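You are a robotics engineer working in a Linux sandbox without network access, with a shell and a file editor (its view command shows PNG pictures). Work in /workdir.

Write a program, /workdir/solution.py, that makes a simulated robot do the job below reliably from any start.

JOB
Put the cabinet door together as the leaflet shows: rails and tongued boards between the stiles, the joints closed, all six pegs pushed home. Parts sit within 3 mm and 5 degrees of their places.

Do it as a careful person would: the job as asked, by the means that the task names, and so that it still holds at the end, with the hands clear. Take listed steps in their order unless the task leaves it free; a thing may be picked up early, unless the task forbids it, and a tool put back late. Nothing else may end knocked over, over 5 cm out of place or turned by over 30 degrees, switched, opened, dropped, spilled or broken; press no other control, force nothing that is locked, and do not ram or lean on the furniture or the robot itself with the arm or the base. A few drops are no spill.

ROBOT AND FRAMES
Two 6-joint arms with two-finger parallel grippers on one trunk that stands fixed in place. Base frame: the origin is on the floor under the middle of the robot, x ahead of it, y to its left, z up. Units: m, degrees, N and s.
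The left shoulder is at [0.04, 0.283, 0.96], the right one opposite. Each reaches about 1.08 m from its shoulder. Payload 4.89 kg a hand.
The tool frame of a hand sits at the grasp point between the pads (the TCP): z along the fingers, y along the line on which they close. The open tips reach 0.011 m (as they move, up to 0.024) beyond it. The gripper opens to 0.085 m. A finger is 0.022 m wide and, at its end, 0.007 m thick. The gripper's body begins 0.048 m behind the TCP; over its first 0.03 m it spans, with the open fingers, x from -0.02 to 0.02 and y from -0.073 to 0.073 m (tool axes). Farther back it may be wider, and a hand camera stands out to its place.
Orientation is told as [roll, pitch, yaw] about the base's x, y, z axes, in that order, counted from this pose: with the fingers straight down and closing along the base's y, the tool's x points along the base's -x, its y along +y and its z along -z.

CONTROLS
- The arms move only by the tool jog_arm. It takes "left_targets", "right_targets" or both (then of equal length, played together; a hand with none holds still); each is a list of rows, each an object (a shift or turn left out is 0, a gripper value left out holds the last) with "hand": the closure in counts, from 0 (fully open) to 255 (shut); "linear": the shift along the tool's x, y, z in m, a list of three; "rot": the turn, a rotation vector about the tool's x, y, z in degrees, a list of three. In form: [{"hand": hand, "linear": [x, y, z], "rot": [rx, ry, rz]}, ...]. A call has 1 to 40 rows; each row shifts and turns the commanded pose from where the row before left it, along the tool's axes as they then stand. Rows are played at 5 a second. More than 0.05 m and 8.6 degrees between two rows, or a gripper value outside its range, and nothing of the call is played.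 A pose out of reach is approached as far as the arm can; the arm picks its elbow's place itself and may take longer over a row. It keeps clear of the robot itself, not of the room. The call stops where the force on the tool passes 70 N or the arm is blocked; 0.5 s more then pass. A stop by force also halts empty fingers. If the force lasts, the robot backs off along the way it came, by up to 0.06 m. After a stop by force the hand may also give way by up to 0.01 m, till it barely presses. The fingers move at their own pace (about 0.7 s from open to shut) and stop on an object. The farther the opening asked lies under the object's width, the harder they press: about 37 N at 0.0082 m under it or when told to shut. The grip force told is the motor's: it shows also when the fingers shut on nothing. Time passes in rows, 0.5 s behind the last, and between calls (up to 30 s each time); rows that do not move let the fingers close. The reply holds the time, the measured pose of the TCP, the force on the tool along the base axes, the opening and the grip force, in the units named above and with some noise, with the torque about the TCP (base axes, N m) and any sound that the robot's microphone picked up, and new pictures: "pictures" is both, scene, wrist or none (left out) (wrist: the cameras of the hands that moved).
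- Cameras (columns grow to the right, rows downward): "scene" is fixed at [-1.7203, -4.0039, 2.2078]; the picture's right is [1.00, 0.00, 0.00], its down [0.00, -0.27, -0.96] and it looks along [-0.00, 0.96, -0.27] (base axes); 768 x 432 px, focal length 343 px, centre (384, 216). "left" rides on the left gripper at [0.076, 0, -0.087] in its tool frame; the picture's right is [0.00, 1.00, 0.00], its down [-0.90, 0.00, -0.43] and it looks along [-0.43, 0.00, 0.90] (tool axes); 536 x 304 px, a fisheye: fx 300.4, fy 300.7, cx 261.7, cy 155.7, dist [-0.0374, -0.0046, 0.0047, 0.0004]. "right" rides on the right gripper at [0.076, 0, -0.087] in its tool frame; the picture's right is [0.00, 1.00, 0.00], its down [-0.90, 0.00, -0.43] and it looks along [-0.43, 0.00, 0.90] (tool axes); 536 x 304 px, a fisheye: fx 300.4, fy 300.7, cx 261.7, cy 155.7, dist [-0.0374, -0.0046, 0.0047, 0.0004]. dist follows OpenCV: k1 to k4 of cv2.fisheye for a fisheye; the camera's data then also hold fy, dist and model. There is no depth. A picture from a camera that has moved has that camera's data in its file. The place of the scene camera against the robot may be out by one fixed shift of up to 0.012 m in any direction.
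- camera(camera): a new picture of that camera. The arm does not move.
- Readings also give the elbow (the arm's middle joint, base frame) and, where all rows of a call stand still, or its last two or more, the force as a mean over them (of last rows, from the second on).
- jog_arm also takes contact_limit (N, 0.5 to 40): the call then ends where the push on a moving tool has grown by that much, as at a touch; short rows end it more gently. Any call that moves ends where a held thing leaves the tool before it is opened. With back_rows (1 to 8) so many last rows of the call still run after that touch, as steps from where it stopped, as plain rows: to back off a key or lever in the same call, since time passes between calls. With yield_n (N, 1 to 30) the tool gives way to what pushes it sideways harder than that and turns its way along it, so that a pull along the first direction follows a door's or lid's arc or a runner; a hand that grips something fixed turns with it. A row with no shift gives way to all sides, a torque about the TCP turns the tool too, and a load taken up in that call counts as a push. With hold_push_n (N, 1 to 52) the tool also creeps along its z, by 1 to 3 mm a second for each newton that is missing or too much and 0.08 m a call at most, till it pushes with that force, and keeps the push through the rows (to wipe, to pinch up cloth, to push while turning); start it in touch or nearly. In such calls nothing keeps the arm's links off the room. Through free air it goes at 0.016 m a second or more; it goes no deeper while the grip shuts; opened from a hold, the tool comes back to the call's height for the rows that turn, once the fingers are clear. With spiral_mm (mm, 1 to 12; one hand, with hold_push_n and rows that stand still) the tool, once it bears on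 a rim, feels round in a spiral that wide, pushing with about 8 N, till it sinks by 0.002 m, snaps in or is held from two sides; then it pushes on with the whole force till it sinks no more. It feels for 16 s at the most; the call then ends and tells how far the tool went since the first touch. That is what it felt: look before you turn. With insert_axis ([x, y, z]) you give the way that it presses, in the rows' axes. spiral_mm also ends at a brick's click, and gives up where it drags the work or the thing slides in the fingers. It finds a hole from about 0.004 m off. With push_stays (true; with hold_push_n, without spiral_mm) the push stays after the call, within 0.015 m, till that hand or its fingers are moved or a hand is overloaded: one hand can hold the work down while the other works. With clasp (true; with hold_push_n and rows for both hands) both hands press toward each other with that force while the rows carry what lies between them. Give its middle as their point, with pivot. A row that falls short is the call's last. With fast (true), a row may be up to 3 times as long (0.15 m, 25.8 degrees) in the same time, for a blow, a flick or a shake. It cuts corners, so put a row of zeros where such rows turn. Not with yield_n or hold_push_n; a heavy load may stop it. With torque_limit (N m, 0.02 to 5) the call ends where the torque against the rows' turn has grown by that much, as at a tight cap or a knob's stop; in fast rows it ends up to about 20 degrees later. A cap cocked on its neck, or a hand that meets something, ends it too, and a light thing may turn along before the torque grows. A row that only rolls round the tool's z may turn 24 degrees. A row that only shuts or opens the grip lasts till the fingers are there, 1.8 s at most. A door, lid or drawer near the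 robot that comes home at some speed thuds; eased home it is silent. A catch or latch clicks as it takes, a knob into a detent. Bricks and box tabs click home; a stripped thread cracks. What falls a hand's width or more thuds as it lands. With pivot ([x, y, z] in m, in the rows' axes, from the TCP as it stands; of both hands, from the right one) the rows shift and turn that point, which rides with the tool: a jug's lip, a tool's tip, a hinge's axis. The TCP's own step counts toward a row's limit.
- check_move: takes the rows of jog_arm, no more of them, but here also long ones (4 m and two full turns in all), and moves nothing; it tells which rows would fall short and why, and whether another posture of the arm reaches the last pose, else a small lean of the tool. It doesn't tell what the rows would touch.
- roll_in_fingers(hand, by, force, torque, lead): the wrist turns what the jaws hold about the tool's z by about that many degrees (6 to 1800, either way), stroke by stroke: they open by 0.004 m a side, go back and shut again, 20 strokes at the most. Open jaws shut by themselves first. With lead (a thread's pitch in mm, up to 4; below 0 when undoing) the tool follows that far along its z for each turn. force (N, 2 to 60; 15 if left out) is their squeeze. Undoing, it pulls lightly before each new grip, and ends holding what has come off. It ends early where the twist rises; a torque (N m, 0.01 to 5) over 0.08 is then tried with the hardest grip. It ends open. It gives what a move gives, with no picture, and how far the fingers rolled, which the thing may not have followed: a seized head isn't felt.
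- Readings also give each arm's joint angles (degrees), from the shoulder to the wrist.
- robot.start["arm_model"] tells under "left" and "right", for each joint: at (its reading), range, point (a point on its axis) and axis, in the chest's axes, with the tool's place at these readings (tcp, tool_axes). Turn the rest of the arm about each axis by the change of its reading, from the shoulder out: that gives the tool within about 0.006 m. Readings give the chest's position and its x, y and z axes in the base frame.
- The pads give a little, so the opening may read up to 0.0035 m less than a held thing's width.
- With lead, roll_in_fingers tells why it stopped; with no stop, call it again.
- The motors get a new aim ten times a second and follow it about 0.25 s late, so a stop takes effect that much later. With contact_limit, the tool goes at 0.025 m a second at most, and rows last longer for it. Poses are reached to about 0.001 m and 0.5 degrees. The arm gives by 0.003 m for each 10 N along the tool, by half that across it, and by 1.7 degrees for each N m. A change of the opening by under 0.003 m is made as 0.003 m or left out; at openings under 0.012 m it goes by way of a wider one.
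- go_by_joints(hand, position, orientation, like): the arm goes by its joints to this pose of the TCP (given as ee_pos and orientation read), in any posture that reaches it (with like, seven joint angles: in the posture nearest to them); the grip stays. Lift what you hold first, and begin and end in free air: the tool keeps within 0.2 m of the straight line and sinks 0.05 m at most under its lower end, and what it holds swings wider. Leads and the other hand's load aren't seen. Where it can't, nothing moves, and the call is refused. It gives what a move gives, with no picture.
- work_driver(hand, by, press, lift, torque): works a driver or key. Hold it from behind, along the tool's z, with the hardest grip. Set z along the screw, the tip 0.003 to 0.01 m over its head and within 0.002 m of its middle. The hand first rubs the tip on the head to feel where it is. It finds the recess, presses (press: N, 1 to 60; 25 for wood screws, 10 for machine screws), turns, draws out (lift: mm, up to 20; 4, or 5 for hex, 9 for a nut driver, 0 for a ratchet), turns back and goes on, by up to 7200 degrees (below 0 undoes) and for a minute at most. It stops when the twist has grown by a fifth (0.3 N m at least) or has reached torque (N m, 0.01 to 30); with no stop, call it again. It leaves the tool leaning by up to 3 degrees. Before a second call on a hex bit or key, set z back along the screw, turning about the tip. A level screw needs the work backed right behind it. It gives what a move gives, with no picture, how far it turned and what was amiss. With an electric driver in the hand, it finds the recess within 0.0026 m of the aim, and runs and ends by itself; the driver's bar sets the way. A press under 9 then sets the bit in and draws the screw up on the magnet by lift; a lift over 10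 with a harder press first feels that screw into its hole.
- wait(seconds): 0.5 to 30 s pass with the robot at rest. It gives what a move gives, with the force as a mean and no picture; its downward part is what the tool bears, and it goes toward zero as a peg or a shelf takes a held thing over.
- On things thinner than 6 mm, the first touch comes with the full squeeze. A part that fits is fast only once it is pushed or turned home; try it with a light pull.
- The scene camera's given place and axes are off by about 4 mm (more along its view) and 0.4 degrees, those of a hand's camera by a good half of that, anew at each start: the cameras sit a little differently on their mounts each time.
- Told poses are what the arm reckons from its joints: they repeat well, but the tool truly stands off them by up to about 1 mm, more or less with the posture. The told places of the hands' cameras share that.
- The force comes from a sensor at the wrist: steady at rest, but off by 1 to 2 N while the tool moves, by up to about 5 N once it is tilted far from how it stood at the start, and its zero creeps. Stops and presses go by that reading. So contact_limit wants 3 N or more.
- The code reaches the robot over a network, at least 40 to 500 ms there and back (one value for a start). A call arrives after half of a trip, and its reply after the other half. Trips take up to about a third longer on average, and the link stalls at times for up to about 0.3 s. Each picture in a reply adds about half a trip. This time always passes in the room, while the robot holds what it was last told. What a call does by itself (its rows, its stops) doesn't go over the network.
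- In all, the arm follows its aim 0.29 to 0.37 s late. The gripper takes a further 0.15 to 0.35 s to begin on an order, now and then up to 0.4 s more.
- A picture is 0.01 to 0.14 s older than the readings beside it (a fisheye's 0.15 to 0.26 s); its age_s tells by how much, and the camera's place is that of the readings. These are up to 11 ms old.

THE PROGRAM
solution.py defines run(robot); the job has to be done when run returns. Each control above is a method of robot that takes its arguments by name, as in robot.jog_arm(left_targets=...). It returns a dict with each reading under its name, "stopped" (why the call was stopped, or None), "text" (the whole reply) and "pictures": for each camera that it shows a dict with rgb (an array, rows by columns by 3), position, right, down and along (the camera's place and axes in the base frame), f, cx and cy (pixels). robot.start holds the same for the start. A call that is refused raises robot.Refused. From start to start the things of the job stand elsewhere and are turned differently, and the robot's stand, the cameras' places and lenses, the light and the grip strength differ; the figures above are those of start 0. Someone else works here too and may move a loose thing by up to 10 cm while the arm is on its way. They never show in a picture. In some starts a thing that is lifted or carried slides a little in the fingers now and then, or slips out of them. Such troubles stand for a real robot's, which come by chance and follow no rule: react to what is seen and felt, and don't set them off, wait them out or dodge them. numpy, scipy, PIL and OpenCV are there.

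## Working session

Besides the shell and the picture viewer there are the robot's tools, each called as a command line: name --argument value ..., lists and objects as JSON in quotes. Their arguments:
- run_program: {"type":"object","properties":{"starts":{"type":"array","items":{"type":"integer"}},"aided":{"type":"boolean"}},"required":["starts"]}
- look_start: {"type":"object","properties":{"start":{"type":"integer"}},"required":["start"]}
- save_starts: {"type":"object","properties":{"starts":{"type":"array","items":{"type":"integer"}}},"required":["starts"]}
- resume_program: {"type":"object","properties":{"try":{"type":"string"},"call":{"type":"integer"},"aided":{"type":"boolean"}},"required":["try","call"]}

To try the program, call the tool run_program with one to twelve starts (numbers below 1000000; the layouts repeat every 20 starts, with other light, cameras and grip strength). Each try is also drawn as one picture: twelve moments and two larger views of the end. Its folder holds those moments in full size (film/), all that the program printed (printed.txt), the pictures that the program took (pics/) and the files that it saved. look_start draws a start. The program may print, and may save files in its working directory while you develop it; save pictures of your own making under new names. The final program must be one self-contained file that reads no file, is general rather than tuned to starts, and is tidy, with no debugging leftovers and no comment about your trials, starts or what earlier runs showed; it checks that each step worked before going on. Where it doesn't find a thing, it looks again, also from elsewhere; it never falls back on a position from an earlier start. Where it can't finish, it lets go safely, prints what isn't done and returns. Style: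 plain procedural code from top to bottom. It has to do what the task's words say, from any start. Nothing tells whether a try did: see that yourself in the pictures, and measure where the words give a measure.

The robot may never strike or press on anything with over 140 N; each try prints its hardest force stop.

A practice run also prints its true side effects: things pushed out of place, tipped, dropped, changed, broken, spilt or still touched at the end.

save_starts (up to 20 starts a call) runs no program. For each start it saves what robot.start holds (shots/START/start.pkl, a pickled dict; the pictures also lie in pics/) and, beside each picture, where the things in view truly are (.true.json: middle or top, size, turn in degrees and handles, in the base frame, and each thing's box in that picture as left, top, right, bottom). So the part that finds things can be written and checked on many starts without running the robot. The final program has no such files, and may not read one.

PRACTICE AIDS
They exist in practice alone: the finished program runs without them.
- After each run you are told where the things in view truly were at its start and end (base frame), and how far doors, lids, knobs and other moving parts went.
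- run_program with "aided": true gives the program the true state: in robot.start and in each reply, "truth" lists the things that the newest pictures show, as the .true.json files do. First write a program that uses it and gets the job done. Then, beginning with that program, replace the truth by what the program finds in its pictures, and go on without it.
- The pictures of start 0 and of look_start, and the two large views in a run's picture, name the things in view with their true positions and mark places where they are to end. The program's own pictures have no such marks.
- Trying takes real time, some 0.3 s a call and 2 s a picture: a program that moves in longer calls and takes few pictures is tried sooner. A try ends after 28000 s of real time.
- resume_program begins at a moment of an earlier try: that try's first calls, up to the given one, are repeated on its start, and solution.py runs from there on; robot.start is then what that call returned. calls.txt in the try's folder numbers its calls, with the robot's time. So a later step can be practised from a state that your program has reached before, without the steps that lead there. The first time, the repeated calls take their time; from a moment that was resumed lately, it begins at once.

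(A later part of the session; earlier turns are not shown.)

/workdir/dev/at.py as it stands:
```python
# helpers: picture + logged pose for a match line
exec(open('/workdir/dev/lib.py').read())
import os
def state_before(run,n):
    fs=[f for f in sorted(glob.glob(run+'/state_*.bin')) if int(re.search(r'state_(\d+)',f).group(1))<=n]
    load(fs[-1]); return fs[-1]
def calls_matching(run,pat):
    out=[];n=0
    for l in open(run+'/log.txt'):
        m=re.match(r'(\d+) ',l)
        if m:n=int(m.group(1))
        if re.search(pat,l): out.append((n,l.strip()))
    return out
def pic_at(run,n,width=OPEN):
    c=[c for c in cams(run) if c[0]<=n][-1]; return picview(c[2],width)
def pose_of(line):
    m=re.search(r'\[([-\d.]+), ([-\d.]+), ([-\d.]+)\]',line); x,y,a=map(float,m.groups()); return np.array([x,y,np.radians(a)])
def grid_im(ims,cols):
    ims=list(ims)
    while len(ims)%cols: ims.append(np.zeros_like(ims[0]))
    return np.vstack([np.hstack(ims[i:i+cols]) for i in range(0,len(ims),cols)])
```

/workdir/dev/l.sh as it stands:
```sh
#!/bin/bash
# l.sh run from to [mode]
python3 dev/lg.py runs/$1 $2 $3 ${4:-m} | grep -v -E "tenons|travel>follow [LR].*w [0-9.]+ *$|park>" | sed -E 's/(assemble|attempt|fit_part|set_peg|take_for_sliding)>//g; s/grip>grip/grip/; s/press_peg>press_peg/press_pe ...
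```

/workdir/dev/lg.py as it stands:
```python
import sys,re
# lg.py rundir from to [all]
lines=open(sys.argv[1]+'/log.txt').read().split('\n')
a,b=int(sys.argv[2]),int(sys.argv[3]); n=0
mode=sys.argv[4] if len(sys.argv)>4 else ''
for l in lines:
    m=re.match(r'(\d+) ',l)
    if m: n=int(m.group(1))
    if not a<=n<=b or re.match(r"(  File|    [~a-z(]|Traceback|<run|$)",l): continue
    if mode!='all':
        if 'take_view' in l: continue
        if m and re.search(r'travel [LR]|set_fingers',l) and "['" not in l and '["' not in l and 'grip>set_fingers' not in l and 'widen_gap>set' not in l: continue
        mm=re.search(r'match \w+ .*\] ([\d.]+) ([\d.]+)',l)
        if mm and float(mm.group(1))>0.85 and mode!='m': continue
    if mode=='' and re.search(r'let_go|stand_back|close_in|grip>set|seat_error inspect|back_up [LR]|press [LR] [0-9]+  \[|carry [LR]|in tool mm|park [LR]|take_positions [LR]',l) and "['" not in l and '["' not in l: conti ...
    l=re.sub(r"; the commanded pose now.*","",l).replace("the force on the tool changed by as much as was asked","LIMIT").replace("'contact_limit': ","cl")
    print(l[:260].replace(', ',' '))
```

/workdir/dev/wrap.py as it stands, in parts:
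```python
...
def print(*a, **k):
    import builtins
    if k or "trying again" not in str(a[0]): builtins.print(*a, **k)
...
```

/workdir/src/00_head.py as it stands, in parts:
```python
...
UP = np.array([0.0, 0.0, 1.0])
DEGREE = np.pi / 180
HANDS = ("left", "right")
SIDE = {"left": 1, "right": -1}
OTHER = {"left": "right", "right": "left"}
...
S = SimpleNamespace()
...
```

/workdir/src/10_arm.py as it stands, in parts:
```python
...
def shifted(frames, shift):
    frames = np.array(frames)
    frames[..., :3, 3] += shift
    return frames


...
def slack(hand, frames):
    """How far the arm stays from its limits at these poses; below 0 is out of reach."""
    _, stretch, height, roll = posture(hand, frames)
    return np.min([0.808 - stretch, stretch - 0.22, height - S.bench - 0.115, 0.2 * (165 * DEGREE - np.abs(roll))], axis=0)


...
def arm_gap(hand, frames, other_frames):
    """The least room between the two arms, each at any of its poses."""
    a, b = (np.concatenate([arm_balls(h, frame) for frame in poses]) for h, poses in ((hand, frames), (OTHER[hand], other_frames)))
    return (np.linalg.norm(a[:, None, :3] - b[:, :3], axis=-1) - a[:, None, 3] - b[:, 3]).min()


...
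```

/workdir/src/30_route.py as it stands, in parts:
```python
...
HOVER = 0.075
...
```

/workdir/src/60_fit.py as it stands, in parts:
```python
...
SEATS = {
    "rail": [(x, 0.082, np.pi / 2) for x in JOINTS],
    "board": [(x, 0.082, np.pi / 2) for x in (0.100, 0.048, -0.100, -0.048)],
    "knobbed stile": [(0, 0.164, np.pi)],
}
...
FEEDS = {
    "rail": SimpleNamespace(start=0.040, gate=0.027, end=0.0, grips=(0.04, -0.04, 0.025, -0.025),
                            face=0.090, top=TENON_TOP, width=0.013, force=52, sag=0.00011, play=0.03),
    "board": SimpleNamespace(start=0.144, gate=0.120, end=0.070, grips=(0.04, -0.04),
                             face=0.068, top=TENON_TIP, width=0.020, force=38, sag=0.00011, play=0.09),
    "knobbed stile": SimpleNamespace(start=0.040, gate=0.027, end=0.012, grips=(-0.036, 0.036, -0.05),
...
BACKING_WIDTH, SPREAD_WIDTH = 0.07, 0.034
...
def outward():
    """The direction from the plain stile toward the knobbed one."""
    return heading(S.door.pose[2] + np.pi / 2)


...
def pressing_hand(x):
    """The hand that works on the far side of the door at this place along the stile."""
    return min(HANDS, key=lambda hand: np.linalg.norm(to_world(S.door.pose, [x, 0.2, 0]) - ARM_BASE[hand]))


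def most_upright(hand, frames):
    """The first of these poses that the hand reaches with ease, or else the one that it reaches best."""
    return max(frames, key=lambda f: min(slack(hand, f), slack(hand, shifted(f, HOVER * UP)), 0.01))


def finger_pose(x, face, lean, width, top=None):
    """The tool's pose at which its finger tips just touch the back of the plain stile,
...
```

resume_program --try "027_start1" --call 533

```text
start 1: the program ran to its end; ended at 1557 s after 134 calls; force stops 0; side effects: none; picture: runs/031_start1/film.png
truly, at the start (base frame, m): plain door stile middle [0.877, -0.043, 0.751], turned 119.0 degrees; knobbed door stile middle [0.685, -0.029, 0.764], turned -83.0 degrees; door rail middle [0.878, 0.207, 0.751], turned -103.0 degrees; door rail middle [0.929, 0.312, 0.751], turned -91.0 degrees; door rail middle [0.93, 0.392, 0.751], turned -83.0 degrees; tongued board middle [0.709, -0.27, 0.749], turned -91.0 degrees; tongued board middle [0.747, -0.396, 0.749], turned -69.0 degrees; tongued board middle [0.895, -0.263, 0.749], turned -96.0 degrees; tongued board middle [0.957, -0.389, 0.749], turned -61.0 degrees; door peg middle [0.701, 0.434, 0.768], turned -93.0 degrees; door peg middle [0.699, 0.396, 0.768], turned -93.0 degrees; door peg middle [0.697, 0.358, 0.768], turned -93.0 degrees; door peg middle [0.695, 0.32, 0.768], turned -93.0 degrees; door peg middle [0.693, 0.282, 0.768], turned -93.0 degrees; door peg middle [0.691, 0.244, 0.768], turned -93.0 degrees; peg block middle [0.696, 0.339, 0.75], turned -93.0 degrees
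truly, at the end (base frame, m): plain door stile middle [0.657, -0.021, 0.751], turned 85.0 degrees; knobbed door stile middle [0.821, -0.035, 0.764], turned 85.0 degrees; door rail middle [0.751, 0.119, 0.751], turned -95.0 degrees; door rail middle [0.738, -0.028, 0.751], turned -95.0 degrees; door rail middle [0.726, -0.176, 0.751], turned -95.0 degrees; tongued board middle [0.734, -0.076, 0.749], turned -95.0 degrees; tongued board middle [0.747, 0.071, 0.749], turned -95.0 degrees; tongued board middle [0.73, -0.128, 0.749], turned -95.0 degrees; tongued board middle [0.742, 0.02, 0.749], turned -95.0 degrees; door peg middle [0.701, 0.434, 0.768], turned -93.0 degrees; door peg middle [0.815, -0.034, 0.764], turned -128.0 degrees; door peg middle [0.827, 0.113, 0.775], turned -109.0 degrees; door peg middle [0.65, -0.17, 0.762], turned -128.0 degrees; door peg middle [0.663, -0.022, 0.761], turned -116.0 degrees; door peg middle [0.675, 0.126, 0.762], turned -103.0 degrees; leaflet middle [1.182, 0.021, 0.873], turned -83.0 degrees
calls 667 real 263
```

```bash
cd /workdir && grep -E "EXP|Error" runs/031_start1/log.txt | sed 's/EXP *//; s/  */ /g'
```

```text
(-0.148, 0.006) (-1.0, 0)
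cmd 0 pos [ 0.9 -0.1 0.5] F [0.1 0.3 0. ] M [-0.18 0.01 0.02]
cmd 1.5 pos [ 1.1 -0. -1.4] F [0.4 0.3 0. ] M [-0.2 0.07 0.02]
cmd 3 pos [ 1.1 -0. -1.6] F [0.3 0.3 2.1] M [-0.18 0.07 0.02]
cmd 5 pos [ 1.4 -0.4 -3.3] F [ 1.4 -0.7 2.7] M [-0.19 0.04 0. ]
cmd 7 pos [ 1.3 -0.3 -3.9] F [ 2.6 -1.3 5. ] M [-0.22 0.02 0. ]
cmd 9 pos [ 1.2 -0.3 -5.9] F [ 3. -1. 4.8] M [-0.28 0.02 0.02]
cmd 12 pos [ 1.2 -0.2 -8. ] F [ 2.4 -1.5 6.9] M [-0.22 0.03 0.01]
cmd 15 pos [ 1.3 -0.3 -11.5] F [ 2.8 -1.7 6. ] M [-0.16 0.03 0.01]
cmd 18 pos [ 1.4 0. -14.6] F [ 1.1 -1.9 6.8] M [-0.27 0.05 0. ]
cmd 22 pos [ 1.3 -0. -17.6] F [ 1.8 -1.5 7.9] M [-0.23 0.04 0. ]
(0.0, 0.006) (-1.7, 0)
cmd 0 pos [-0.2 0.3 -0.2] F [-0.4 -0. 0.2] M [-0.17 0.03 0.01]
cmd 1.5 pos [-0.2 0.2 -1.6] F [-0.2 -0. 1.4] M [-0.19 -0.01 0.01]
cmd 3 pos [-0. 0.1 -1.9] F [ 0.3 -0.2 2.4] M [-0.18 -0.03 0.01]
cmd 5 pos [ 0.5 0.1 -2.7] F [ 0.8 -0.4 4.9] M [-0.18 -0.09 0.01]
cmd 7 pos [ 0.6 0.3 -3. ] F [ 0. -1.7 8. ] M [-0.22 -0.1 0.02]
cmd 9 pos [ 0.3 0. -4. ] F [ 1.3 -1. 10. ] M [-0.23 -0.09 0.01]
cmd 12 pos [ 0.3 0.1 -6.8] F [ 0.9 -1.2 10.1] M [-0.22 -0.04 -0.01]
cmd 15 pos [ 0.6 0.1 -10. ] F [ 0.7 -0.8 10.5] M [-0.24 -0.06 0. ]
cmd 18 pos [ 0.7 0.1 -12.9] F [ 1.1 -1. 10.7] M [-0.24 0.01 0.01]
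cmd 22 pos [ 0.6 0.1 -17.1] F [ 1.8 -1.1 10.6] M [-0.2 0.04 0.01]
cmd 26 pos [ 0.7 -0. -19.2] F [ 0.5 -1.4 13.5] M [-0.17 -0.02 0. ]
(0.148, 0.006) (1.0, 0)
cmd 0 pos [0. 0.2 0.4] F [-0.4 -0.1 0. ] M [-0.17 -0.01 0. ]
cmd 1.5 pos [ 0. 0.1 -0.7] F [-1.5 -0.9 2.4] M [-0.25 0.08 0. ]
cmd 3 pos [-0.4 -0.6 -1.9] F [-2.1 -1. 2.8] M [-0.23 0.02 0.02]
cmd 5 pos [-0.2 -0.6 -2. ] F [-3.7 -1.5 6.6] M [-0.24 0.07 0.02]
cmd 7 pos [ 0.2 -0.4 -3.8] F [-2.3 -1.4 6.3] M [-0.23 0.15 0.02]
cmd 9 pos [ 0.2 -0.4 -5.6] F [-3.9 -1.5 7.3] M [-0.2 0.16 0.01]
cmd 12 pos [ 0.3 -0.5 -7.9] F [-4.5 -1.6 8.5] M [-0.25 0.18 0. ]
cmd 15 pos [ 0. -0.4 -11.4] F [-2.3 -0.4 7.4] M [-0.2 0.06 -0.01]
cmd 18 pos [ -0.1 -0.6 -15. ] F [-1.9 -0.1 7.5] M [-0.24 0.13 0. ]
cmd 22 pos [ 0.1 -0.5 -17.6] F [-4.1 -1.3 8.5] M [-0.3 0.17 0. ]
(-0.148, 0.158) (1.7, 0)
cmd 0 pos [0.4 0.4 0.2] F [-0.4 -0.1 0.3] M [-0.18 0.11 -0.01]
cmd 1.5 pos [0.4 0.4 0.2] F [-1.4 -0.5 3.9] M [-0.13 0.1 0. ]
cmd 3 pos [0.5 0.4 0.2] F [-1.8 -0.5 5.9] M [-0.14 0.15 0. ]
cmd 5 pos [0.5 0.3 0.1] F [-2.7 -0.4 9.4] M [-0.17 0.2 0. ]
cmd 7 pos [0.7 0.2 0.1] F [-3.7 -0.6 13.1] M [-0.15 0.23 0. ]
cmd 9 pos [0.8 0.2 0.1] F [-4.9 -0.6 16.5] M [-0.16 0.26 -0.01]
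cmd 12 pos [0.8 0.2 0.1] F [-4.3 -0. 21.8] M [-0.16 0.24 -0.01]
cmd 15 pos [ 1.1 0.3 -0.4] F [-3.8 -1.7 25.9] M [-0.22 0.18 -0.02]
cmd 18 pos [ 2.2 -0. -2.7] F [-2.1 -1.5 26. ] M [-0.26 0.16 0. ]
cmd 22 pos [ 1.9 -0. -6. ] F [-3.1 -1. 26.6] M [-0.24 0.19 -0.02]
cmd 26 pos [ 2.4 0. -10.8] F [-2.8 -1.4 26.5] M [-0.22 0.16 0. ]
(0.0, 0.158) (0, 1.5)
cmd 0 pos [ 0.3 0.8 -0.3] F [-0.6 0.1 -0.4] M [-0.17 -0. -0.01]
cmd 1.5 pos [ 0.3 0.7 -0.6] F [-0.8 0.1 2.8] M [-0.19 0.08 0. ]
cmd 3 pos [ 0.3 0.8 -0.6] F [-1.5 0.2 5.5] M [-0.17 0.09 0. ]
cmd 5 pos [ 0.5 0.7 -0.6] F [-2.1 -0.1 8.7] M [-0.15 0.15 0.01]
cmd 7 pos [ 0.7 0.6 -0.6] F [-2.6 -0.2 12.1] M [-0.18 0.2 0.01]
cmd 9 pos [ 0.8 0.3 -0.8] F [-3.4 -0. 15.7] M [-0.19 0.19 0. ]
cmd 12 pos [ 0.9 0.4 -0.9] F [-1.4 -1. 19.8] M [-0.2 0.15 0. ]
cmd 15 pos [ 1.4 0.1 -1.1] F [-1.8 -1.3 23.8] M [-0.2 0.08 0. ]
cmd 18 pos [ 3.2 0.1 -2.9] F [ 2.3 -2.5 24.7] M [-0.19 0.08 -0.01]
cmd 22 pos [ 1.2 -0.5 -15.5] F [-1.6 -3.6 12. ] M [-0.31 0.11 0.01]
cmd 26 pos [ 0.9 -0.7 -18.8] F [-0.8 -3.5 12.5] M [-0.3 0.11 0.01]
```

```bash
cd /workdir && grep saved runs/030_start106/log.txt | tr '\n' ' '; echo; n=$(grep "saved fit_part_board" runs/030_start106/log.txt | sed -n 2p | awk '{print $NF}'); m=$(grep "saved square" runs/030_start106/log.txt | sed -n 1p | awk '{print $NF}'); W=150 dev/l.sh 030_start106 $((n-12)) $m | grep -v -E "match update|close_in|let_go|stand_back|take_positions" | tail -48
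```

```text
== saved lay_stile_ 36 == saved fit_part_rail 61 == saved fit_part_rail 104 == saved fit_part_rail 147 == saved fit_part_board 195 == saved fit_part_board 323 == saved square_rails_ 365 == saved fit_part_board 367 == saved fit_part_board 411 == saved square_rails_ 462 == saved fit_part_knobbed 464 
314 press R 5 [0.8733 -0.1422 0.766] [-0.1 0.0 1.5] F [-0.1 -0.1 0.4] w 0.0204 
315 press R 5 [0.8513 -0.1425 0.7658] [-0.1 0.0 1.5] F [-0.3 -0.3 0.7] w 0.0204 
316 press R 5 [0.8295 -0.1434 0.7661] [-0.1 0.1 1.5] F [-0.1 -0.2 0.0] w 0.0204 
317 press R 5 [0.8106 -0.1438 0.7676] [-0.1 -0.6 1.5] F [11.4 -0.3 -0.1] w 0.0204 ('oF' [-11.1 0.2 1.7] 0.7606) 
318 press R 5 [0.8003 -0.1469 0.7698] [-0.2 -2.0 0.9] F [35.7 -3.1 1.2] w 0.0204 ('oF' [-32.2 2.5 3.0] 0.7593) 
319 press R 10 [0.8213 -0.1435 0.8421] [-0.1 0.0 1.5] F [-0.5 -0.3 -0.4] w 0.0204 
 match relocate plain stile [0.6542 -0.0488 -90.5969] 0.97 0.73 
 match relocate board [0.7359 -0.1468 1.6923] 1.00 0.57 
 board 0.1 side -2.9 out 0.7 turn 2.29
== saved fit_part_board 323
 board 0.048 side 170.7 out 164.7 turn 15.34
328 carry>grip>set_fingers R 1 [0.8988 -0.2701 0.7644] [0.0 -0.1 14.7] F [-1.0 -0.2 1.0] w 0.0512 g33 
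 match grip board [0.8989 -0.2704 14.7487] 1.00 0.41 
 grip board right in tool mm [-0. 0.4 0. ] deg [ 0. -0.1 0.05]
330 carry>lay_down>travel>follow R 12 [0.8797 -0.0981 0.7894] [0.2 0.1 -0.5] F [-0.9 0.2 -0.4] w 0.0512 g33 
331 bring>carry>carry>lay_down R 9 {cl9} [0.8801 -0.098 0.7646] [0.2 0.0 -0.6] F [-0.6 -0.5 0.9] w 0.0512 g33 
 match relocate plain stile [0.6541 -0.0491 -90.5107] 0.97 0.62 
 match relocate board [0.7527 -0.0963 -0.6821] 1.00 0.00 
 board 0.048 side -1.7 out 17.1 turn -0.17
 match relocate plain stile [0.6555 -0.0488 -90.7036] 0.97 0.67 
 match relocate board [0.7382 -0.0961 -0.6837] 0.88 0.00 
 board 0.048 side -1.8 out 1.3 turn 0.02
 match relocate plain stile [0.6562 -0.0487 -90.6345] 0.97 0.67 
 match relocate board [0.7379 -0.0958 -0.151] 1.00 0.00 
 board 0.048 side -1.8 out 0.2 turn 0.48
== saved square_rails_ 365
```

```bash
cd /workdir && cat > /tmp/v.py <<'EOF'
exec(open('/workdir/dev/at.py').read())
for run,n in (('runs/030_start100',230),('runs/030_start108',200),('runs/030_start118',240)):
    state_before(run,n); S.backing=None; print(run,S.door.pose)
    for kind,x,out in (('rail',0.148,0.03),('rail',0,0.03),('board',0.1,0.073),('board',0.048,0.073),('board',-0.1,0.073),('board',-0.048,0.073),('knobbed stile',0,0.03)):
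        way=FEEDS[kind]; hand=pressing_hand(x); face=SEATS[kind][0][1]+way.face+out+0.009
        start=most_upright(hand,[finger_pose(x,face,l*DEGREE,way.width,way.top) for l in (0,8,16,24,30)])
        busy=[start,shifted(start,-(out+0.007)*outward())]; busy=[*busy,*shifted(busy,HOVER*UP)]; b=OTHER[hand]; row=[]
        for sh in (0,0.015,0.03,0.045,0.06):
            rs=[]
            for lean in (12,20,27,34,41):
                fr=finger_pose(np.clip(x-sh*SIDE[b],-0.132,0.132),-0.022,lean*DEGREE,BACKING_WIDTH); fs=np.array([fr,shifted(fr,HOVER*UP-0.008*outward())])
                rs.append((min(arm_gap(b,fs,busy),slack(b,fs).min()),lean))
            row.append('%3d@%d'%(max(rs)[0]*1000,max(rs)[1]))
        print('  ',kind,x,hand,*row)
EOF
python3 /tmp/v.py
```

```text
runs/030_start100 [ 0.6509 -0.0527 -1.5655]
   rail 0.148 right  21@12  21@12  29@12  37@12  46@12
   rail 0 right  40@12  51@12  57@12  63@12  71@20
   board 0.1 right   1@12  10@12  20@12  31@12  41@12
   board 0.048 right  13@12  24@12  35@12  40@12  47@12
   board -0.1 left  21@27  32@27  39@34  52@34  58@34
   board -0.048 right  16@41  20@41  26@41  30@41  34@34
   knobbed stile 0 right  35@20  46@20  54@20  60@20  70@27
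runs/030_start108 [ 0.7047 -0.0165 -1.5512]
   rail 0.148 right  20@20  20@20  28@20  38@20  44@20
   rail 0 right  28@41  31@41  30@41  37@34  45@34
   board 0.1 right  -1@34   3@41  13@41  22@41  30@41
   board 0.048 right   1@41  12@41  20@41  26@41  31@41
   board -0.1 left   9@41  15@41  20@41  27@41  30@41
   board -0.048 left -21@41 -15@41  -7@41   1@41  11@41
   knobbed stile 0 right   5@41   9@41  15@41  22@41  29@41
runs/030_start118 [ 0.6146  0.3142 -0.7708]
   rail 0.148 left  87@20  87@20  87@20  87@20  87@20
   rail 0 left  85@20  87@20  89@20  92@20  96@20
   board 0.1 left  71@27  72@27  74@27  74@27  74@27
   board 0.048 left  71@27  72@27  74@27  77@27  78@27
   board -0.1 left  67@27  72@27  74@27  77@27  78@27
   board -0.048 left  71@27  72@27  74@27  77@27  78@27
   knobbed stile 0 left  97@20 100@20 100@20 100@20 100@20
```

```bash
cd /workdir && cat > /tmp/v.py <<'EOF'
exec(open('/workdir/dev/at.py').read())
for run,n in (('runs/030_start100',230),('runs/030_start108',200),('runs/030_start107',200)):
    state_before(run,n); S.backing=None; print(run,S.door.pose)
    for kind,x,out in (('rail',0,0.03),('board',0.1,0.073),('board',0.048,0.073),('board',-0.1,0.073),('board',-0.048,0.073),('knobbed stile',0,0.03)):
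      row=[]
      for hand in HANDS:
        way=FEEDS[kind]; face=SEATS[kind][0][1]+way.face+out+0.009
        start=most_upright(hand,[finger_pose(x,face,l*DEGREE,way.width,way.top) for l in (0,8,16,24,30)])
        busy=[start,shifted(start,-(out+0.007)*outward())]; busy=[*busy,*shifted(busy,HOVER*UP)]; b=OTHER[hand]; row+=['|',hand+'*'*(hand==pressing_hand(x)),'lean%d'%round(np.degrees(np.arccos(-start[2,2]))),'sl%d'%(1000*slack(hand,np.array(busy)).min())]
        for sh in (0,0.03,0.045):
            rs=[]
            for lean in (12,20,27,34,41):
                fr=finger_pose(np.clip(x-sh*SIDE[b],-0.132,0.132),-0.022,lean*DEGREE,BACKING_WIDTH); fs=np.array([fr,shifted(fr,HOVER*UP-0.008*outward())])
                rs.append((min(arm_gap(b,fs,busy),slack(b,fs).min()),lean))
            row.append('%3d@%d'%(max(rs)[0]*1000,max(rs)[1]))
      print('  ',kind[:5],x,*row)
EOF
python3 /tmp/v.py; grep -h -E "leant|itself|fell short|blocked" runs/030_*/log.txt | sed -E 's/^[0-9]+ t=[0-9]+ //; s/\[[-0-9., ]+\]//g' | cut -c1-220 | sort | uniq -c | sort -rn | head -8; grep -m1 -B3 "did not get through" runs/030_start105/log.txt | cut -c1-400; grep -m1 "stops so far" runs/030_start110/log.txt runs/030_start111/log.txt | cut -c1-330
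```

```text
runs/030_start100 [ 0.6509 -0.0527 -1.5655]
   rail 0 | left lean16 sl29  29@41  38@34  46@34 | right* lean0 sl15  40@12  57@12  63@12
   board 0.1 | left lean30 sl-2 -31@41 -11@41  -9@41 | right* lean0 sl31   1@12  20@12  31@12
   board 0.048 | left lean24 sl12 -10@41   5@41  14@41 | right* lean0 sl14  13@12  35@12  40@12
   board -0.1 | left* lean8 sl29  21@27  39@34  52@34 | right lean16 sl14  19@41  29@41  29@41
   board -0.048 | left lean16 sl36  17@41  28@41  29@41 | right* lean16 sl40  16@41  26@41  30@41
   knobb 0 | left lean16 sl16  40@34  50@34  55@34 | right* lean8 sl35  35@20  54@20  60@20
runs/030_start108 [ 0.7047 -0.0165 -1.5512]
   rail 0 | left lean24 sl30  -2@41  10@41  18@41 | right* lean16 sl15  28@41  30@41  37@34
   board 0.1 | left lean30 sl-24 -36@41 -16@41 -14@41 | right* lean16 sl34  -1@34  13@41  22@41
   board 0.048 | left lean30 sl5 -40@41 -21@41  -9@41 | right* lean16 sl16   1@41  20@41  26@41
   board -0.1 | left* lean16 sl29   9@41  20@41  27@41 | right lean30 sl-5 -41@41 -22@41 -21@41
   board -0.048 | left* lean24 sl35 -21@41  -7@41   1@41 | right lean30 sl21 -45@41 -27@41 -16@41
   knobb 0 | left lean24 sl15   8@41  20@41  28@41 | right* lean24 sl28   5@41  15@41  22@41
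runs/030_start107 [ 0.6522 -0.1195 -1.5623]
   rail 0 | left lean24 sl16   5@41  19@41  26@41 | right* lean0 sl39  25@12  44@12  55@12
   board 0.1 | left lean30 sl-46 -25@41  -5@41  -3@41 | right* lean0 sl48 -10@12   5@12  13@12
   board 0.048 | left lean30 sl-12 -30@41  -9@41   1@41 | right* lean0 sl34  -2@12  16@12  26@12
   board -0.1 | left lean16 sl29  18@41  29@41  29@41 | right* lean8 sl15  25@27  43@34  44@34
   board -0.048 | left lean24 sl28 -13@41   2@41  12@41 | right* lean8 sl37  12@27  35@27  42@34
   knobb 0 | left lean30 sl19  -8@41   6@41  16@41 | right* lean0 sl26  13@12  34@12  44@12
554 t=1196 set_peg>start_peg>let_go>set_fingers L 1  [0.6553, -0.2101, 0.7974] [0.0, -0.2, -46.6] F [0.4, 0.0, 0.0] w 0.0208   
555 t=1198 attempt>set_peg>start_peg>let_go L 4  [0.6551, -0.2097, 0.8672] [0.1, 0.2, -46.5] F [0.6, -0.1, -0.4] w 0.0205   
556 t=1200 press_peg>press_peg>travel>follow L 5  [0.6547, -0.2096, 0.8172] [0.1, 0.3, -46.6] F [0.3, 0.2, 0.2] w 0.0 g17  
  !! TROUBLE press_peg>press_peg>travel>follow the left hand did not get through
runs/030_start110/log.txt:638 t=1238 attempt>set_peg>press_peg>press_peg L 3  [0.828, 0.0832, 0.8028] [-0.1, -0.4, -23.8] F [-1.9, 0.0, 4.4] w 0.0 g29  ['stops so far: 1, the hardest at 70 N', 'stopped in row 3 (left hand): the force on the tool passed its limit at 70 N (the readings are from after the stop); the commanded pose 
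runs/030_start111/log.txt:512 t=1166 attempt>set_peg>press_peg>press_peg L 3  [0.6786, 0.1439, 0.8029] [0.1, -0.3, -24.2] F [-0.4, 2.7, 4.5] w 0.0 g22  ['stops so far: 1, the hardest at 70 N', 'stopped in row 3 (left hand): the force on the tool passed its limit at 70 N (the readings are from after the stop); the commanded pose 
```

```bash
cd /workdir && ls && ls src dev && wc -l src/*.py && cat src/00_head.py src/10_arm.py
```

```text
dev
pics
runs
shots
solution.py
src
start0
dev:
at.py
base0.py
build.py
cam0.py
door.py
e1.py
e2.py
e_meet.py
e_survey.py
ed.py
ev.py
kin.py
l.sh
lg.py
lib.py
m.png
m2.png
mont.py
mosaic0.py
plan_test.py
scenes0.png
scenes1.png
sm.sh
survey.py
t1.py
wrap.py

src:
00_head.py
10_arm.py
20_vision.py
30_route.py
40_find.py
50_handle.py
60_fit.py
70_pegs.py
90_run.py
  221 src/00_head.py
  213 src/10_arm.py
  215 src/20_vision.py
  102 src/30_route.py
  194 src/40_find.py
  254 src/50_handle.py
  329 src/60_fit.py
  120 src/70_pegs.py
   77 src/90_run.py
 1725 total
"""Assembles the cabinet door: stile, three rails, four boards, knobbed stile, six pegs.

The hand cameras find the parts by fitting their known outlines to the pictures. The door
is built flat at the bench's near edge: one hand backs it up while the other presses.

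A part's pose is (x, y, yaw) on the bench, followed by (lift, pitch, roll) if it has fallen on
to other parts. Its own x runs along its length, and the groove of a stile faces its own +y.
A pose of a tool is a 4 x 4 frame. Units: m, radians and N.
"""
import contextlib
import functools
import itertools
from dataclasses import dataclass
from types import SimpleNamespace

import cv2
import numpy as np
from scipy.ndimage import gaussian_filter1d, map_coordinates
from scipy.spatial.transform import Rotation

UP = np.array([0.0, 0.0, 1.0])
DEGREE = np.pi / 180
HANDS = ("left", "right")
SIDE = {"left": 1, "right": -1}
OTHER = {"left": "right", "right": "left"}

# Length, width and height of the parts, and their details.
SIZE = {
    "plain stile": (0.352, 0.044, 0.022),
    "knobbed stile": (0.352, 0.044, 0.022),
    "peg block": (0.228, 0.048, 0.020),
    "rail": (0.180, 0.044, 0.022),
    "board": (0.136, 0.051, 0.0155),
    "peg": (0.036, 0.010, 0.010),
}
COUNT = {"plain stile": 1, "knobbed stile": 1, "peg block": 1, "rail": 3, "board": 4, "peg": 0}
JOINTS = (-0.148, 0.0, 0.148)
HOLE_Y, HOLE_RADIUS = 0.006, 0.0053
KNOB = (0.074, -0.003, 0.045)
SHOULDER, TENON_HOLE, TENON_WIDTH, TENON_TOP, TENON_TIP = 0.060, 0.076, 0.030, 0.0155, 0.0135
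SLOTS = (-0.095, -0.057, -0.019, 0.019, 0.057, 0.095)
PEG_LENGTH, PEG_WIDTH, PEG_TOP_IN_BLOCK = *SIZE["peg"][:2], 0.046

# What the program knows at the moment; filled in by run().
S = SimpleNamespace()


class Trouble(Exception):
    """A step did not work out."""


@dataclass(eq=False)
class Part:
    """A loose part, or the plain stile with all that has been joined to it."""
    kind: str
    pose: np.ndarray
    boxes: list
    points: np.ndarray
    normals: np.ndarray
    lost: bool = False


# ---------------------------------------------------------------- geometry

def wrap(angle, period=2 * np.pi):
    return (angle + period / 2) % period - period / 2


def heading(angle):
    return np.stack([np.cos(angle), np.sin(angle), 0 * angle], -1)


def bearing(vector):
    return np.arctan2(vector[..., 1], vector[..., 0])


def turn(angle):
    c, s = np.cos(angle), np.sin(angle)
    return np.array([[c, -s, 0], [s, c, 0], [0, 0, 1.0]])


def placement(pose):
    """The origin and the axes of a part in this pose."""
    if len(pose) == 3:
        return np.array([pose[0], pose[1], S.bench]), turn(pose[2])
    x, y, yaw, lift, pitch, roll = pose
    return np.array([x, y, S.bench + lift]), Rotation.from_euler("xyz", [roll, pitch, yaw]).as_matrix()


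def to_world(pose, points):
    """Points of a part in the base frame."""
    origin, axes = placement(pose)
    return np.asarray(points, float) @ axes.T + origin


def to_local(pose, points):
    origin, axes = placement(pose)
    return (np.asarray(points, float) - origin) @ axes


def compose(pose, offset):
    x, y, _ = to_world(pose, [offset[0], offset[1], 0])
    return np.array([x, y, pose[2] + offset[2]])


def relative(pose, other):
    x, y, _ = to_local(pose[:3], [other[0], other[1], 0])
    return np.array([x, y, wrap(other[2] - pose[2])])


def centre_of(part):
    return to_world(part.pose[:3], [0, 0, 0])


def propped(part):
    return len(part.pose) > 3


def box_corners(box):
    return np.array(list(itertools.product(*zip(*box))))


def box_points(box, spacing):
    ticks = [np.linspace(low, high, int(np.ceil((high - low) / spacing)) + 1) for low, high in zip(*box)]
    return np.stack(np.meshgrid(*ticks), -1).reshape(-1, 3)


def grown(box, along, across):
    return tuple(np.add(corner, [sign * along, sign * across, 0]) for corner, sign in zip(box, (-1, 1)))


def corners_of(part):
    return to_world(part.pose, np.concatenate([box_corners(box) for box in part.boxes]))


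def covered(parts, points):
    """Which points lie, seen from above, on one of these parts."""
    inside = np.zeros(np.shape(points)[:-1], bool)
    for part in parts:
        local = to_local(part.pose, points)[..., :2]
        for low, high in part.boxes:
            inside |= ((local > low[:2]) & (local < high[:2])).all(-1)
    return inside


# ---------------------------------------------------------------- parts

def post(x, y, radius, height):
    return (x - radius, y - radius, 0), (x + radius, y + radius, height)


def boxes_of(kind):
    """The solid of a part as boxes (low corner, high corner) in its own frame."""
    length, width, height = SIZE[kind]
    if kind in ("rail", "board"):
        end = TENON_WIDTH if kind == "rail" else width
        return [((-SHOULDER, -width / 2, 0), (SHOULDER, width / 2, height)),
                ((-length / 2, -end / 2, 0), (length / 2, end / 2, TENON_TIP))]
    boxes = [((-length / 2, -width / 2, 0), (length / 2, width / 2, height))]
    if kind == "knobbed stile":
        boxes.append(post(KNOB[0], KNOB[1], 0.014, 0.048))
    if kind == "peg block":
        boxes += [post(x, 0, 0.006, PEG_TOP_IN_BLOCK) for x in SLOTS]
    return boxes


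def holes_of(kind):
    if kind.endswith("stile"):
        return np.array([(x, HOLE_Y, SIZE[kind][2]) for x in JOINTS])
    if kind == "rail":
        return np.array([(x, 0, TENON_TOP) for x in (-TENON_HOLE, TENON_HOLE)])
    return np.zeros((0, 3))


def outline_of(kind):
    """Points on the top edges of a part, and at each the direction from light to dark."""
    length, width, height = SIZE[kind]
    x, y, t = length / 2, width / 2, TENON_WIDTH / 2
    if kind == "rail":
        lines = [((SHOULDER, y), (-SHOULDER, y), height), ((x, -t), (x, t), TENON_TIP),
                 ((x, t), (SHOULDER, t), TENON_TOP), ((SHOULDER, -t), (x, -t), TENON_TOP),
                 ((SHOULDER, t), (SHOULDER, y), height), ((SHOULDER, -y), (SHOULDER, -t), height)]
    elif kind == "board":
        lines = [((SHOULDER, y), (-SHOULDER, y), height), ((x, -y), (x, y), TENON_TIP)]
    else:
        lines = [((x, y), (-x, y), height), ((x, -y), (x, y), height)]
    points, normals = [], []
    for (a, b, z), sign in itertools.product(lines, (1, -1)):
        a, b = sign * np.array(a), sign * np.array(b)
        span = np.linalg.norm(b - a)
        along = (b - a) / span
        for s in np.linspace(0.0025, span - 0.0025, max(2, int(span / (0.004 if span > 0.06 else 0.002)))):
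            points.append([*(a + along * s), z])
            normals.append([along[1], -along[0], 0])
    for hole, angle in itertools.product(holes_of(kind), np.arange(16) * np.pi / 8):
        points.append(hole + HOLE_RADIUS * heading(angle))
        normals.append(-heading(angle))
    return np.array(points), np.array(normals)


def new_part(kind, pose):
    return Part(kind, np.array(pose, float), boxes_of(kind), *outline_of(kind))


def parts_of(kind):
    return [part for part in S.parts if part.kind == kind]


def parts_but(*others):
    return [part for part in S.parts if part not in others]


def known_parts(without=None):
    return [part for part in S.parts if not part.lost and part is not without]


def touches(parts, points, normals):
    """Which points of an outline lie on or right beside one of these parts."""
    return covered(parts, points) | covered(parts, points + 0.0045 * normals)


# ---------------------------------------------------------------- arms

FINGERS_DOWN = np.diag([-1.0, 1.0, -1.0])
ARM_BASE = {hand: np.array([0.06, 0.42 * SIDE[hand], 0.96]) for hand in HANDS}
CAMERA = np.array([0.076, 0, -0.087])
OPEN, SHUT = 0.0853, 0.0
OPENINGS = (0, 0.0089, 0.0111, 0.0181, 0.032, 0.045, 0.0522, 0.0583, 0.0684, 0.0724, 0.0853)
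CLOSURES = (255, 230, 220, 200, 160, 120, 100, 80, 50, 40, 0)
FINGER_HALF = 0.011
LANDING_ERROR = np.diag([0.0003] * 3 + [0.15 * DEGREE] * 3) ** 2


def finger_reach(width):
    """How far the finger tips stand beyond the TCP at an opening."""
    return np.interp(width, [0.018, 0.032, 0.044, 0.052, 0.068, 0.085], [0.024, 0.0233, 0.0219, 0.0206, 0.0168, 0.011])


def finger_boxes(width):
    """The fingers and their links as boxes in the tool frame."""
    tip, half, boxes = finger_reach(width), width / 2, []
    for low, high in (((-FINGER_HALF, half, tip - 0.015), (FINGER_HALF, half + 0.008, tip)),
                      ((-FINGER_HALF, half, tip - 0.038), (FINGER_HALF, half + 0.015, tip - 0.015)),
                      ((-0.018, half - 0.006, tip - 0.06), (0.018, half + 0.031, tip - 0.038)),
                      ((-0.02, half - 0.006, -0.078), (0.02, half + 0.032, tip - 0.052))):
        boxes += [(low, high), ((low[0], -high[1], low[2]), (high[0], -low[1], high[2]))]
    return boxes


@functools.lru_cache
def hand_points(width):
    """Points all over the fingers, the gripper's body and the camera."""
    body = [((-0.02, -0.036, -0.078), (0.02, 0.036, -0.046)), ((-0.045, -0.065, -0.24), (0.045, 0.065, -0.078)),
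            ((0.04, -0.025, -0.125), (0.098, 0.025, -0.074))]
    return np.concatenate([box_points(box, 0.012) for box in finger_boxes(width)] + [box_points(box, 0.024) for box in body])


def make_frame(position, axes):
    frame = np.eye(4)
    frame[:3, :3], frame[:3, 3] = axes, position
    return frame


def part_frame(pose):
    return make_frame(*placement(pose))


def tool_frame(position, yaw, ahead=0.0, aside=0.0):
    """A pose of the tool whose fingers lean away from its camera (ahead) and to its left (aside)."""
    return make_frame(position, turn(yaw) @ Rotation.from_rotvec([aside, -ahead, 0]).as_matrix() @ FINGERS_DOWN)


def leaning_frame(yaw, lean, toward):
    """A pose of the tool at the origin whose fingers lean toward a bearing."""
    return tool_frame(np.zeros(3), yaw, lean * np.cos(toward - yaw), lean * np.sin(toward - yaw))


def shifted(frames, shift):
    frames = np.array(frames)
    frames[..., :3, 3] += shift
    return frames


def transform(frames, points):
    return points @ np.swapaxes(frames[..., :3, :3], -1, -2) + frames[..., None, :3, 3]


def posture(hand, frames):
    """The arm's bearing, its stretch, the height of its first wrist joint and the roll of its last."""
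    wrist = frames[..., :3, 3] - 0.242 * frames[..., :3, 2] - ARM_BASE[hand]
    swing = bearing(wrist) + SIDE[hand] * np.arcsin(0.134 / np.maximum(np.linalg.norm(wrist[..., :2], axis=-1), 0.134))
    link = np.cross(frames[..., :3, 2], heading(swing + np.pi / 2))
    link /= np.linalg.norm(link, axis=-1, keepdims=True)
    wrist = wrist - 0.1 * link
    stretch = np.hypot(np.sum(wrist * heading(swing), -1), wrist[..., 2])
    roll = np.arctan2(np.sum(link * frames[..., :3, 1], -1), -np.sum(link * frames[..., :3, 0], -1))
    return swing, stretch, wrist[..., 2] + ARM_BASE[hand][2], roll


def slack(hand, frames):
    """How far the arm stays from its limits at these poses; below 0 is out of reach."""
    _, stretch, height, roll = posture(hand, frames)
    return np.min([0.808 - stretch, stretch - 0.22, height - S.bench - 0.115, 0.2 * (165 * DEGREE - np.abs(roll))], axis=0)


def arm_balls(hand, frame):
    """Balls (x, y, z, radius) that fill an arm whose tool is at this pose."""
    swing, stretch, height, _ = posture(hand, frame)
    base, inward, (x, _, z, tcp) = ARM_BASE[hand], -SIDE[hand] * heading(swing + np.pi / 2), frame[:3].T
    rise = np.arcsin(np.clip((height - base[2]) / stretch, -1, 1))
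    bend = np.arccos(np.clip((0.425 ** 2 + stretch ** 2 - 0.392 ** 2) / (2 * 0.425 * stretch), -1, 1))
    wrist, elbow = (base + length * (np.cos(angle) * heading(swing) + np.sin(angle) * UP)
                    for length, angle in ((stretch, rise), (0.425, rise + bend)))
    links = [(base + 0.138 * inward, elbow + 0.138 * inward, 0.088), (elbow + 0.138 * inward, elbow, 0.07),
             (elbow, wrist, 0.06), (wrist, wrist + 0.134 * inward, 0.055), (wrist + 0.134 * inward, tcp - 0.242 * z, 0.06),
             (tcp - 0.242 * z, tcp - 0.05 * z, 0.058), (tcp - 0.1 * z, tcp - 0.1 * z + 0.076 * x, 0.028)]
    return np.concatenate([np.linspace([*a, radius], [*b, radius], 10) for a, b, radius in links])


def arm_gap(hand, frames, other_frames):
    """The least room between the two arms, each at any of its poses."""
    a, b = (np.concatenate([arm_balls(h, frame) for frame in poses]) for h, poses in ((hand, frames), (OTHER[hand], other_frames)))
    return (np.linalg.norm(a[:, None, :3] - b[:, :3], axis=-1) - a[:, None, 3] - b[:, 3]).min()


def tool_numbers(hand, frame):
    """Position, yaw and leans as tool_frame takes them, with the yaw counted as the wrist turns."""
    x, y, z = frame[:3, 2]
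    level = np.hypot(x, y) + 1e-12
    lean = np.array([x, y, 0]) / level * np.arctan2(level, -z)
    yaw = bearing(-Rotation.from_rotvec(np.cross(lean, -UP)).apply(frame[:3, 0]))
    swing, _, _, roll = posture(hand, frame)
    return np.array([*frame[:3, 3], swing - roll + wrap(yaw - swing + roll), *(lean @ turn(yaw))[:2]])


def line(hand, start, end, step=0.04):
    """Poses in even steps from after start up to end."""
    a, b = tool_numbers(hand, start), tool_numbers(hand, end)
    count = max(np.linalg.norm((b - a)[:3]) / step, np.linalg.norm((b - a)[3:]) / (7 * DEGREE), 1)
    return [tool_frame(numbers[:3], *numbers[3:]) for numbers in np.linspace(a, b, int(np.ceil(count)) + 1)[1:]]


def tool_pose(hand):
    axes = Rotation.from_euler("xyz", S.reading[hand + "_orientation"], degrees=True).as_matrix() @ FINGERS_DOWN
    return make_frame(S.reading[hand + "_ee_pos"], axes)


def tool_force(hand):
    return np.array(S.reading[hand + "_contact_force"])


def opening(hand):
    return S.reading[hand + "_gripper_width"]


def take_hold(hand, part, grasp):
    """Notes that the hand holds a part. The grasp is the tool's pose in the part's frame."""
    load = np.concatenate([box_points(grown(box, 0.005, 0.005), 0.011) for box in part.boxes])
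    points = np.concatenate([hand_points(SIZE[part.kind][1]), transform(np.linalg.inv(grasp), load)])
    S.held[hand] = SimpleNamespace(part=part, grasp=grasp, points=points)


def holds(hand):
    return bool(S.held[hand]) and opening(hand) > SIZE[S.held[hand].part.kind][1] - 0.004


def miss(hand):
    """How far the tool stands from its aim: a shift and a turn."""
    aim, pose = S.aim[hand], tool_pose(hand)
    return np.concatenate([pose[:3, 3] - aim[:3, 3], Rotation.from_matrix(pose[:3, :3] @ aim[:3, :3].T).as_rotvec()])


def reset_aim(hand):
    S.aim[hand] = tool_pose(hand)
    S.doubt[hand] = 20 * LANDING_ERROR, S.aim[hand][:3, 3]


def refine_aim(hand):
    """Rows count from the commanded pose. Averaging the landings in free air tells where that really is."""
    (doubt, place), aim = S.doubt[hand], S.aim[hand]
    lever = np.eye(6)
    lever[:3, 3:] = np.cross(aim[:3, 3] - place, np.eye(3))
    doubt = lever @ doubt @ lever.T + 0.02 * LANDING_ERROR
    gain = doubt @ np.linalg.inv(doubt + LANDING_ERROR)
    change = gain @ miss(hand)
    S.aim[hand] = make_frame(aim[:3, 3] + change[:3], Rotation.from_rotvec(change[3:]).as_matrix() @ aim[:3, :3])
    S.doubt[hand] = doubt - gain @ doubt, aim[:3, 3]


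def move(hand, frames, width=None, **options):
    """Plays the poses as rows, and tells whether the tool got to the last one without a stop."""
    closure = {} if width is None else {"hand": int(round(np.interp(width, OPENINGS, CLOSURES)))}
    for first in range(0, len(frames), 40):
        rows, aim = [], S.aim[hand]
        for frame in frames[first:first + 40]:
            step, aim = np.linalg.inv(aim) @ frame, frame
            rot = Rotation.from_matrix(step[:3, :3]).as_rotvec(degrees=True)
            rows.append({"linear": step[:3, 3].round(7).tolist(), "rot": rot.round(5).tolist(), **closure})
        S.reading = S.robot.jog_arm(**{hand + "_targets": rows}, **options)
        drift = 0.004 + 0.02 * np.linalg.norm((aim - S.aim[hand])[:3, 3])
        S.aim[hand], S.scene = aim, aim[:3, 3] * [1, 1, 0] + S.bench * UP
        if S.reading["stopped"]:
            for each in HANDS:
                reset_aim(each)
            harmless = "left the tool" in S.reading["stopped"] and not S.held[hand]
            return harmless and resume(hand, frames[first:], width, **options)
        give, off = np.linalg.norm(tool_force(hand)), miss(hand)
        if np.linalg.norm(off[:3]) > drift + 0.0006 * give or np.linalg.norm(off[3:]) > (2.5 + 0.15 * give) * DEGREE:
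            reset_aim(hand)
            return False
    return True


def resume(hand, frames, width, **options):
    """Goes on with a move that ended only because empty fingers came off something they had been touching."""
    nearest = np.argmin([np.linalg.norm((frame - S.aim[hand])[:3]) for frame in frames])
    return move(hand, line(hand, S.aim[hand], frames[nearest]) + list(frames[nearest + 1:]), width, **options)


def go(hand, target, step=0.04, width=None, **options):
    """A straight move."""
    return move(hand, line(hand, S.aim[hand], target, step), width, **options)


def set_fingers(hand, width):
    move(hand, [S.aim[hand]], width)


def touch_down(hand, frame):
    """Lowers the tool gently on to what it should meet near this pose, and tells whether it met it."""
    return not move(hand, line(hand, S.aim[hand], shifted(frame, 0.008 * UP), 0.005)
                    + line(hand, shifted(frame, 0.008 * UP), shifted(frame, -0.009 * UP), 0.0012), contact_limit=4)
```

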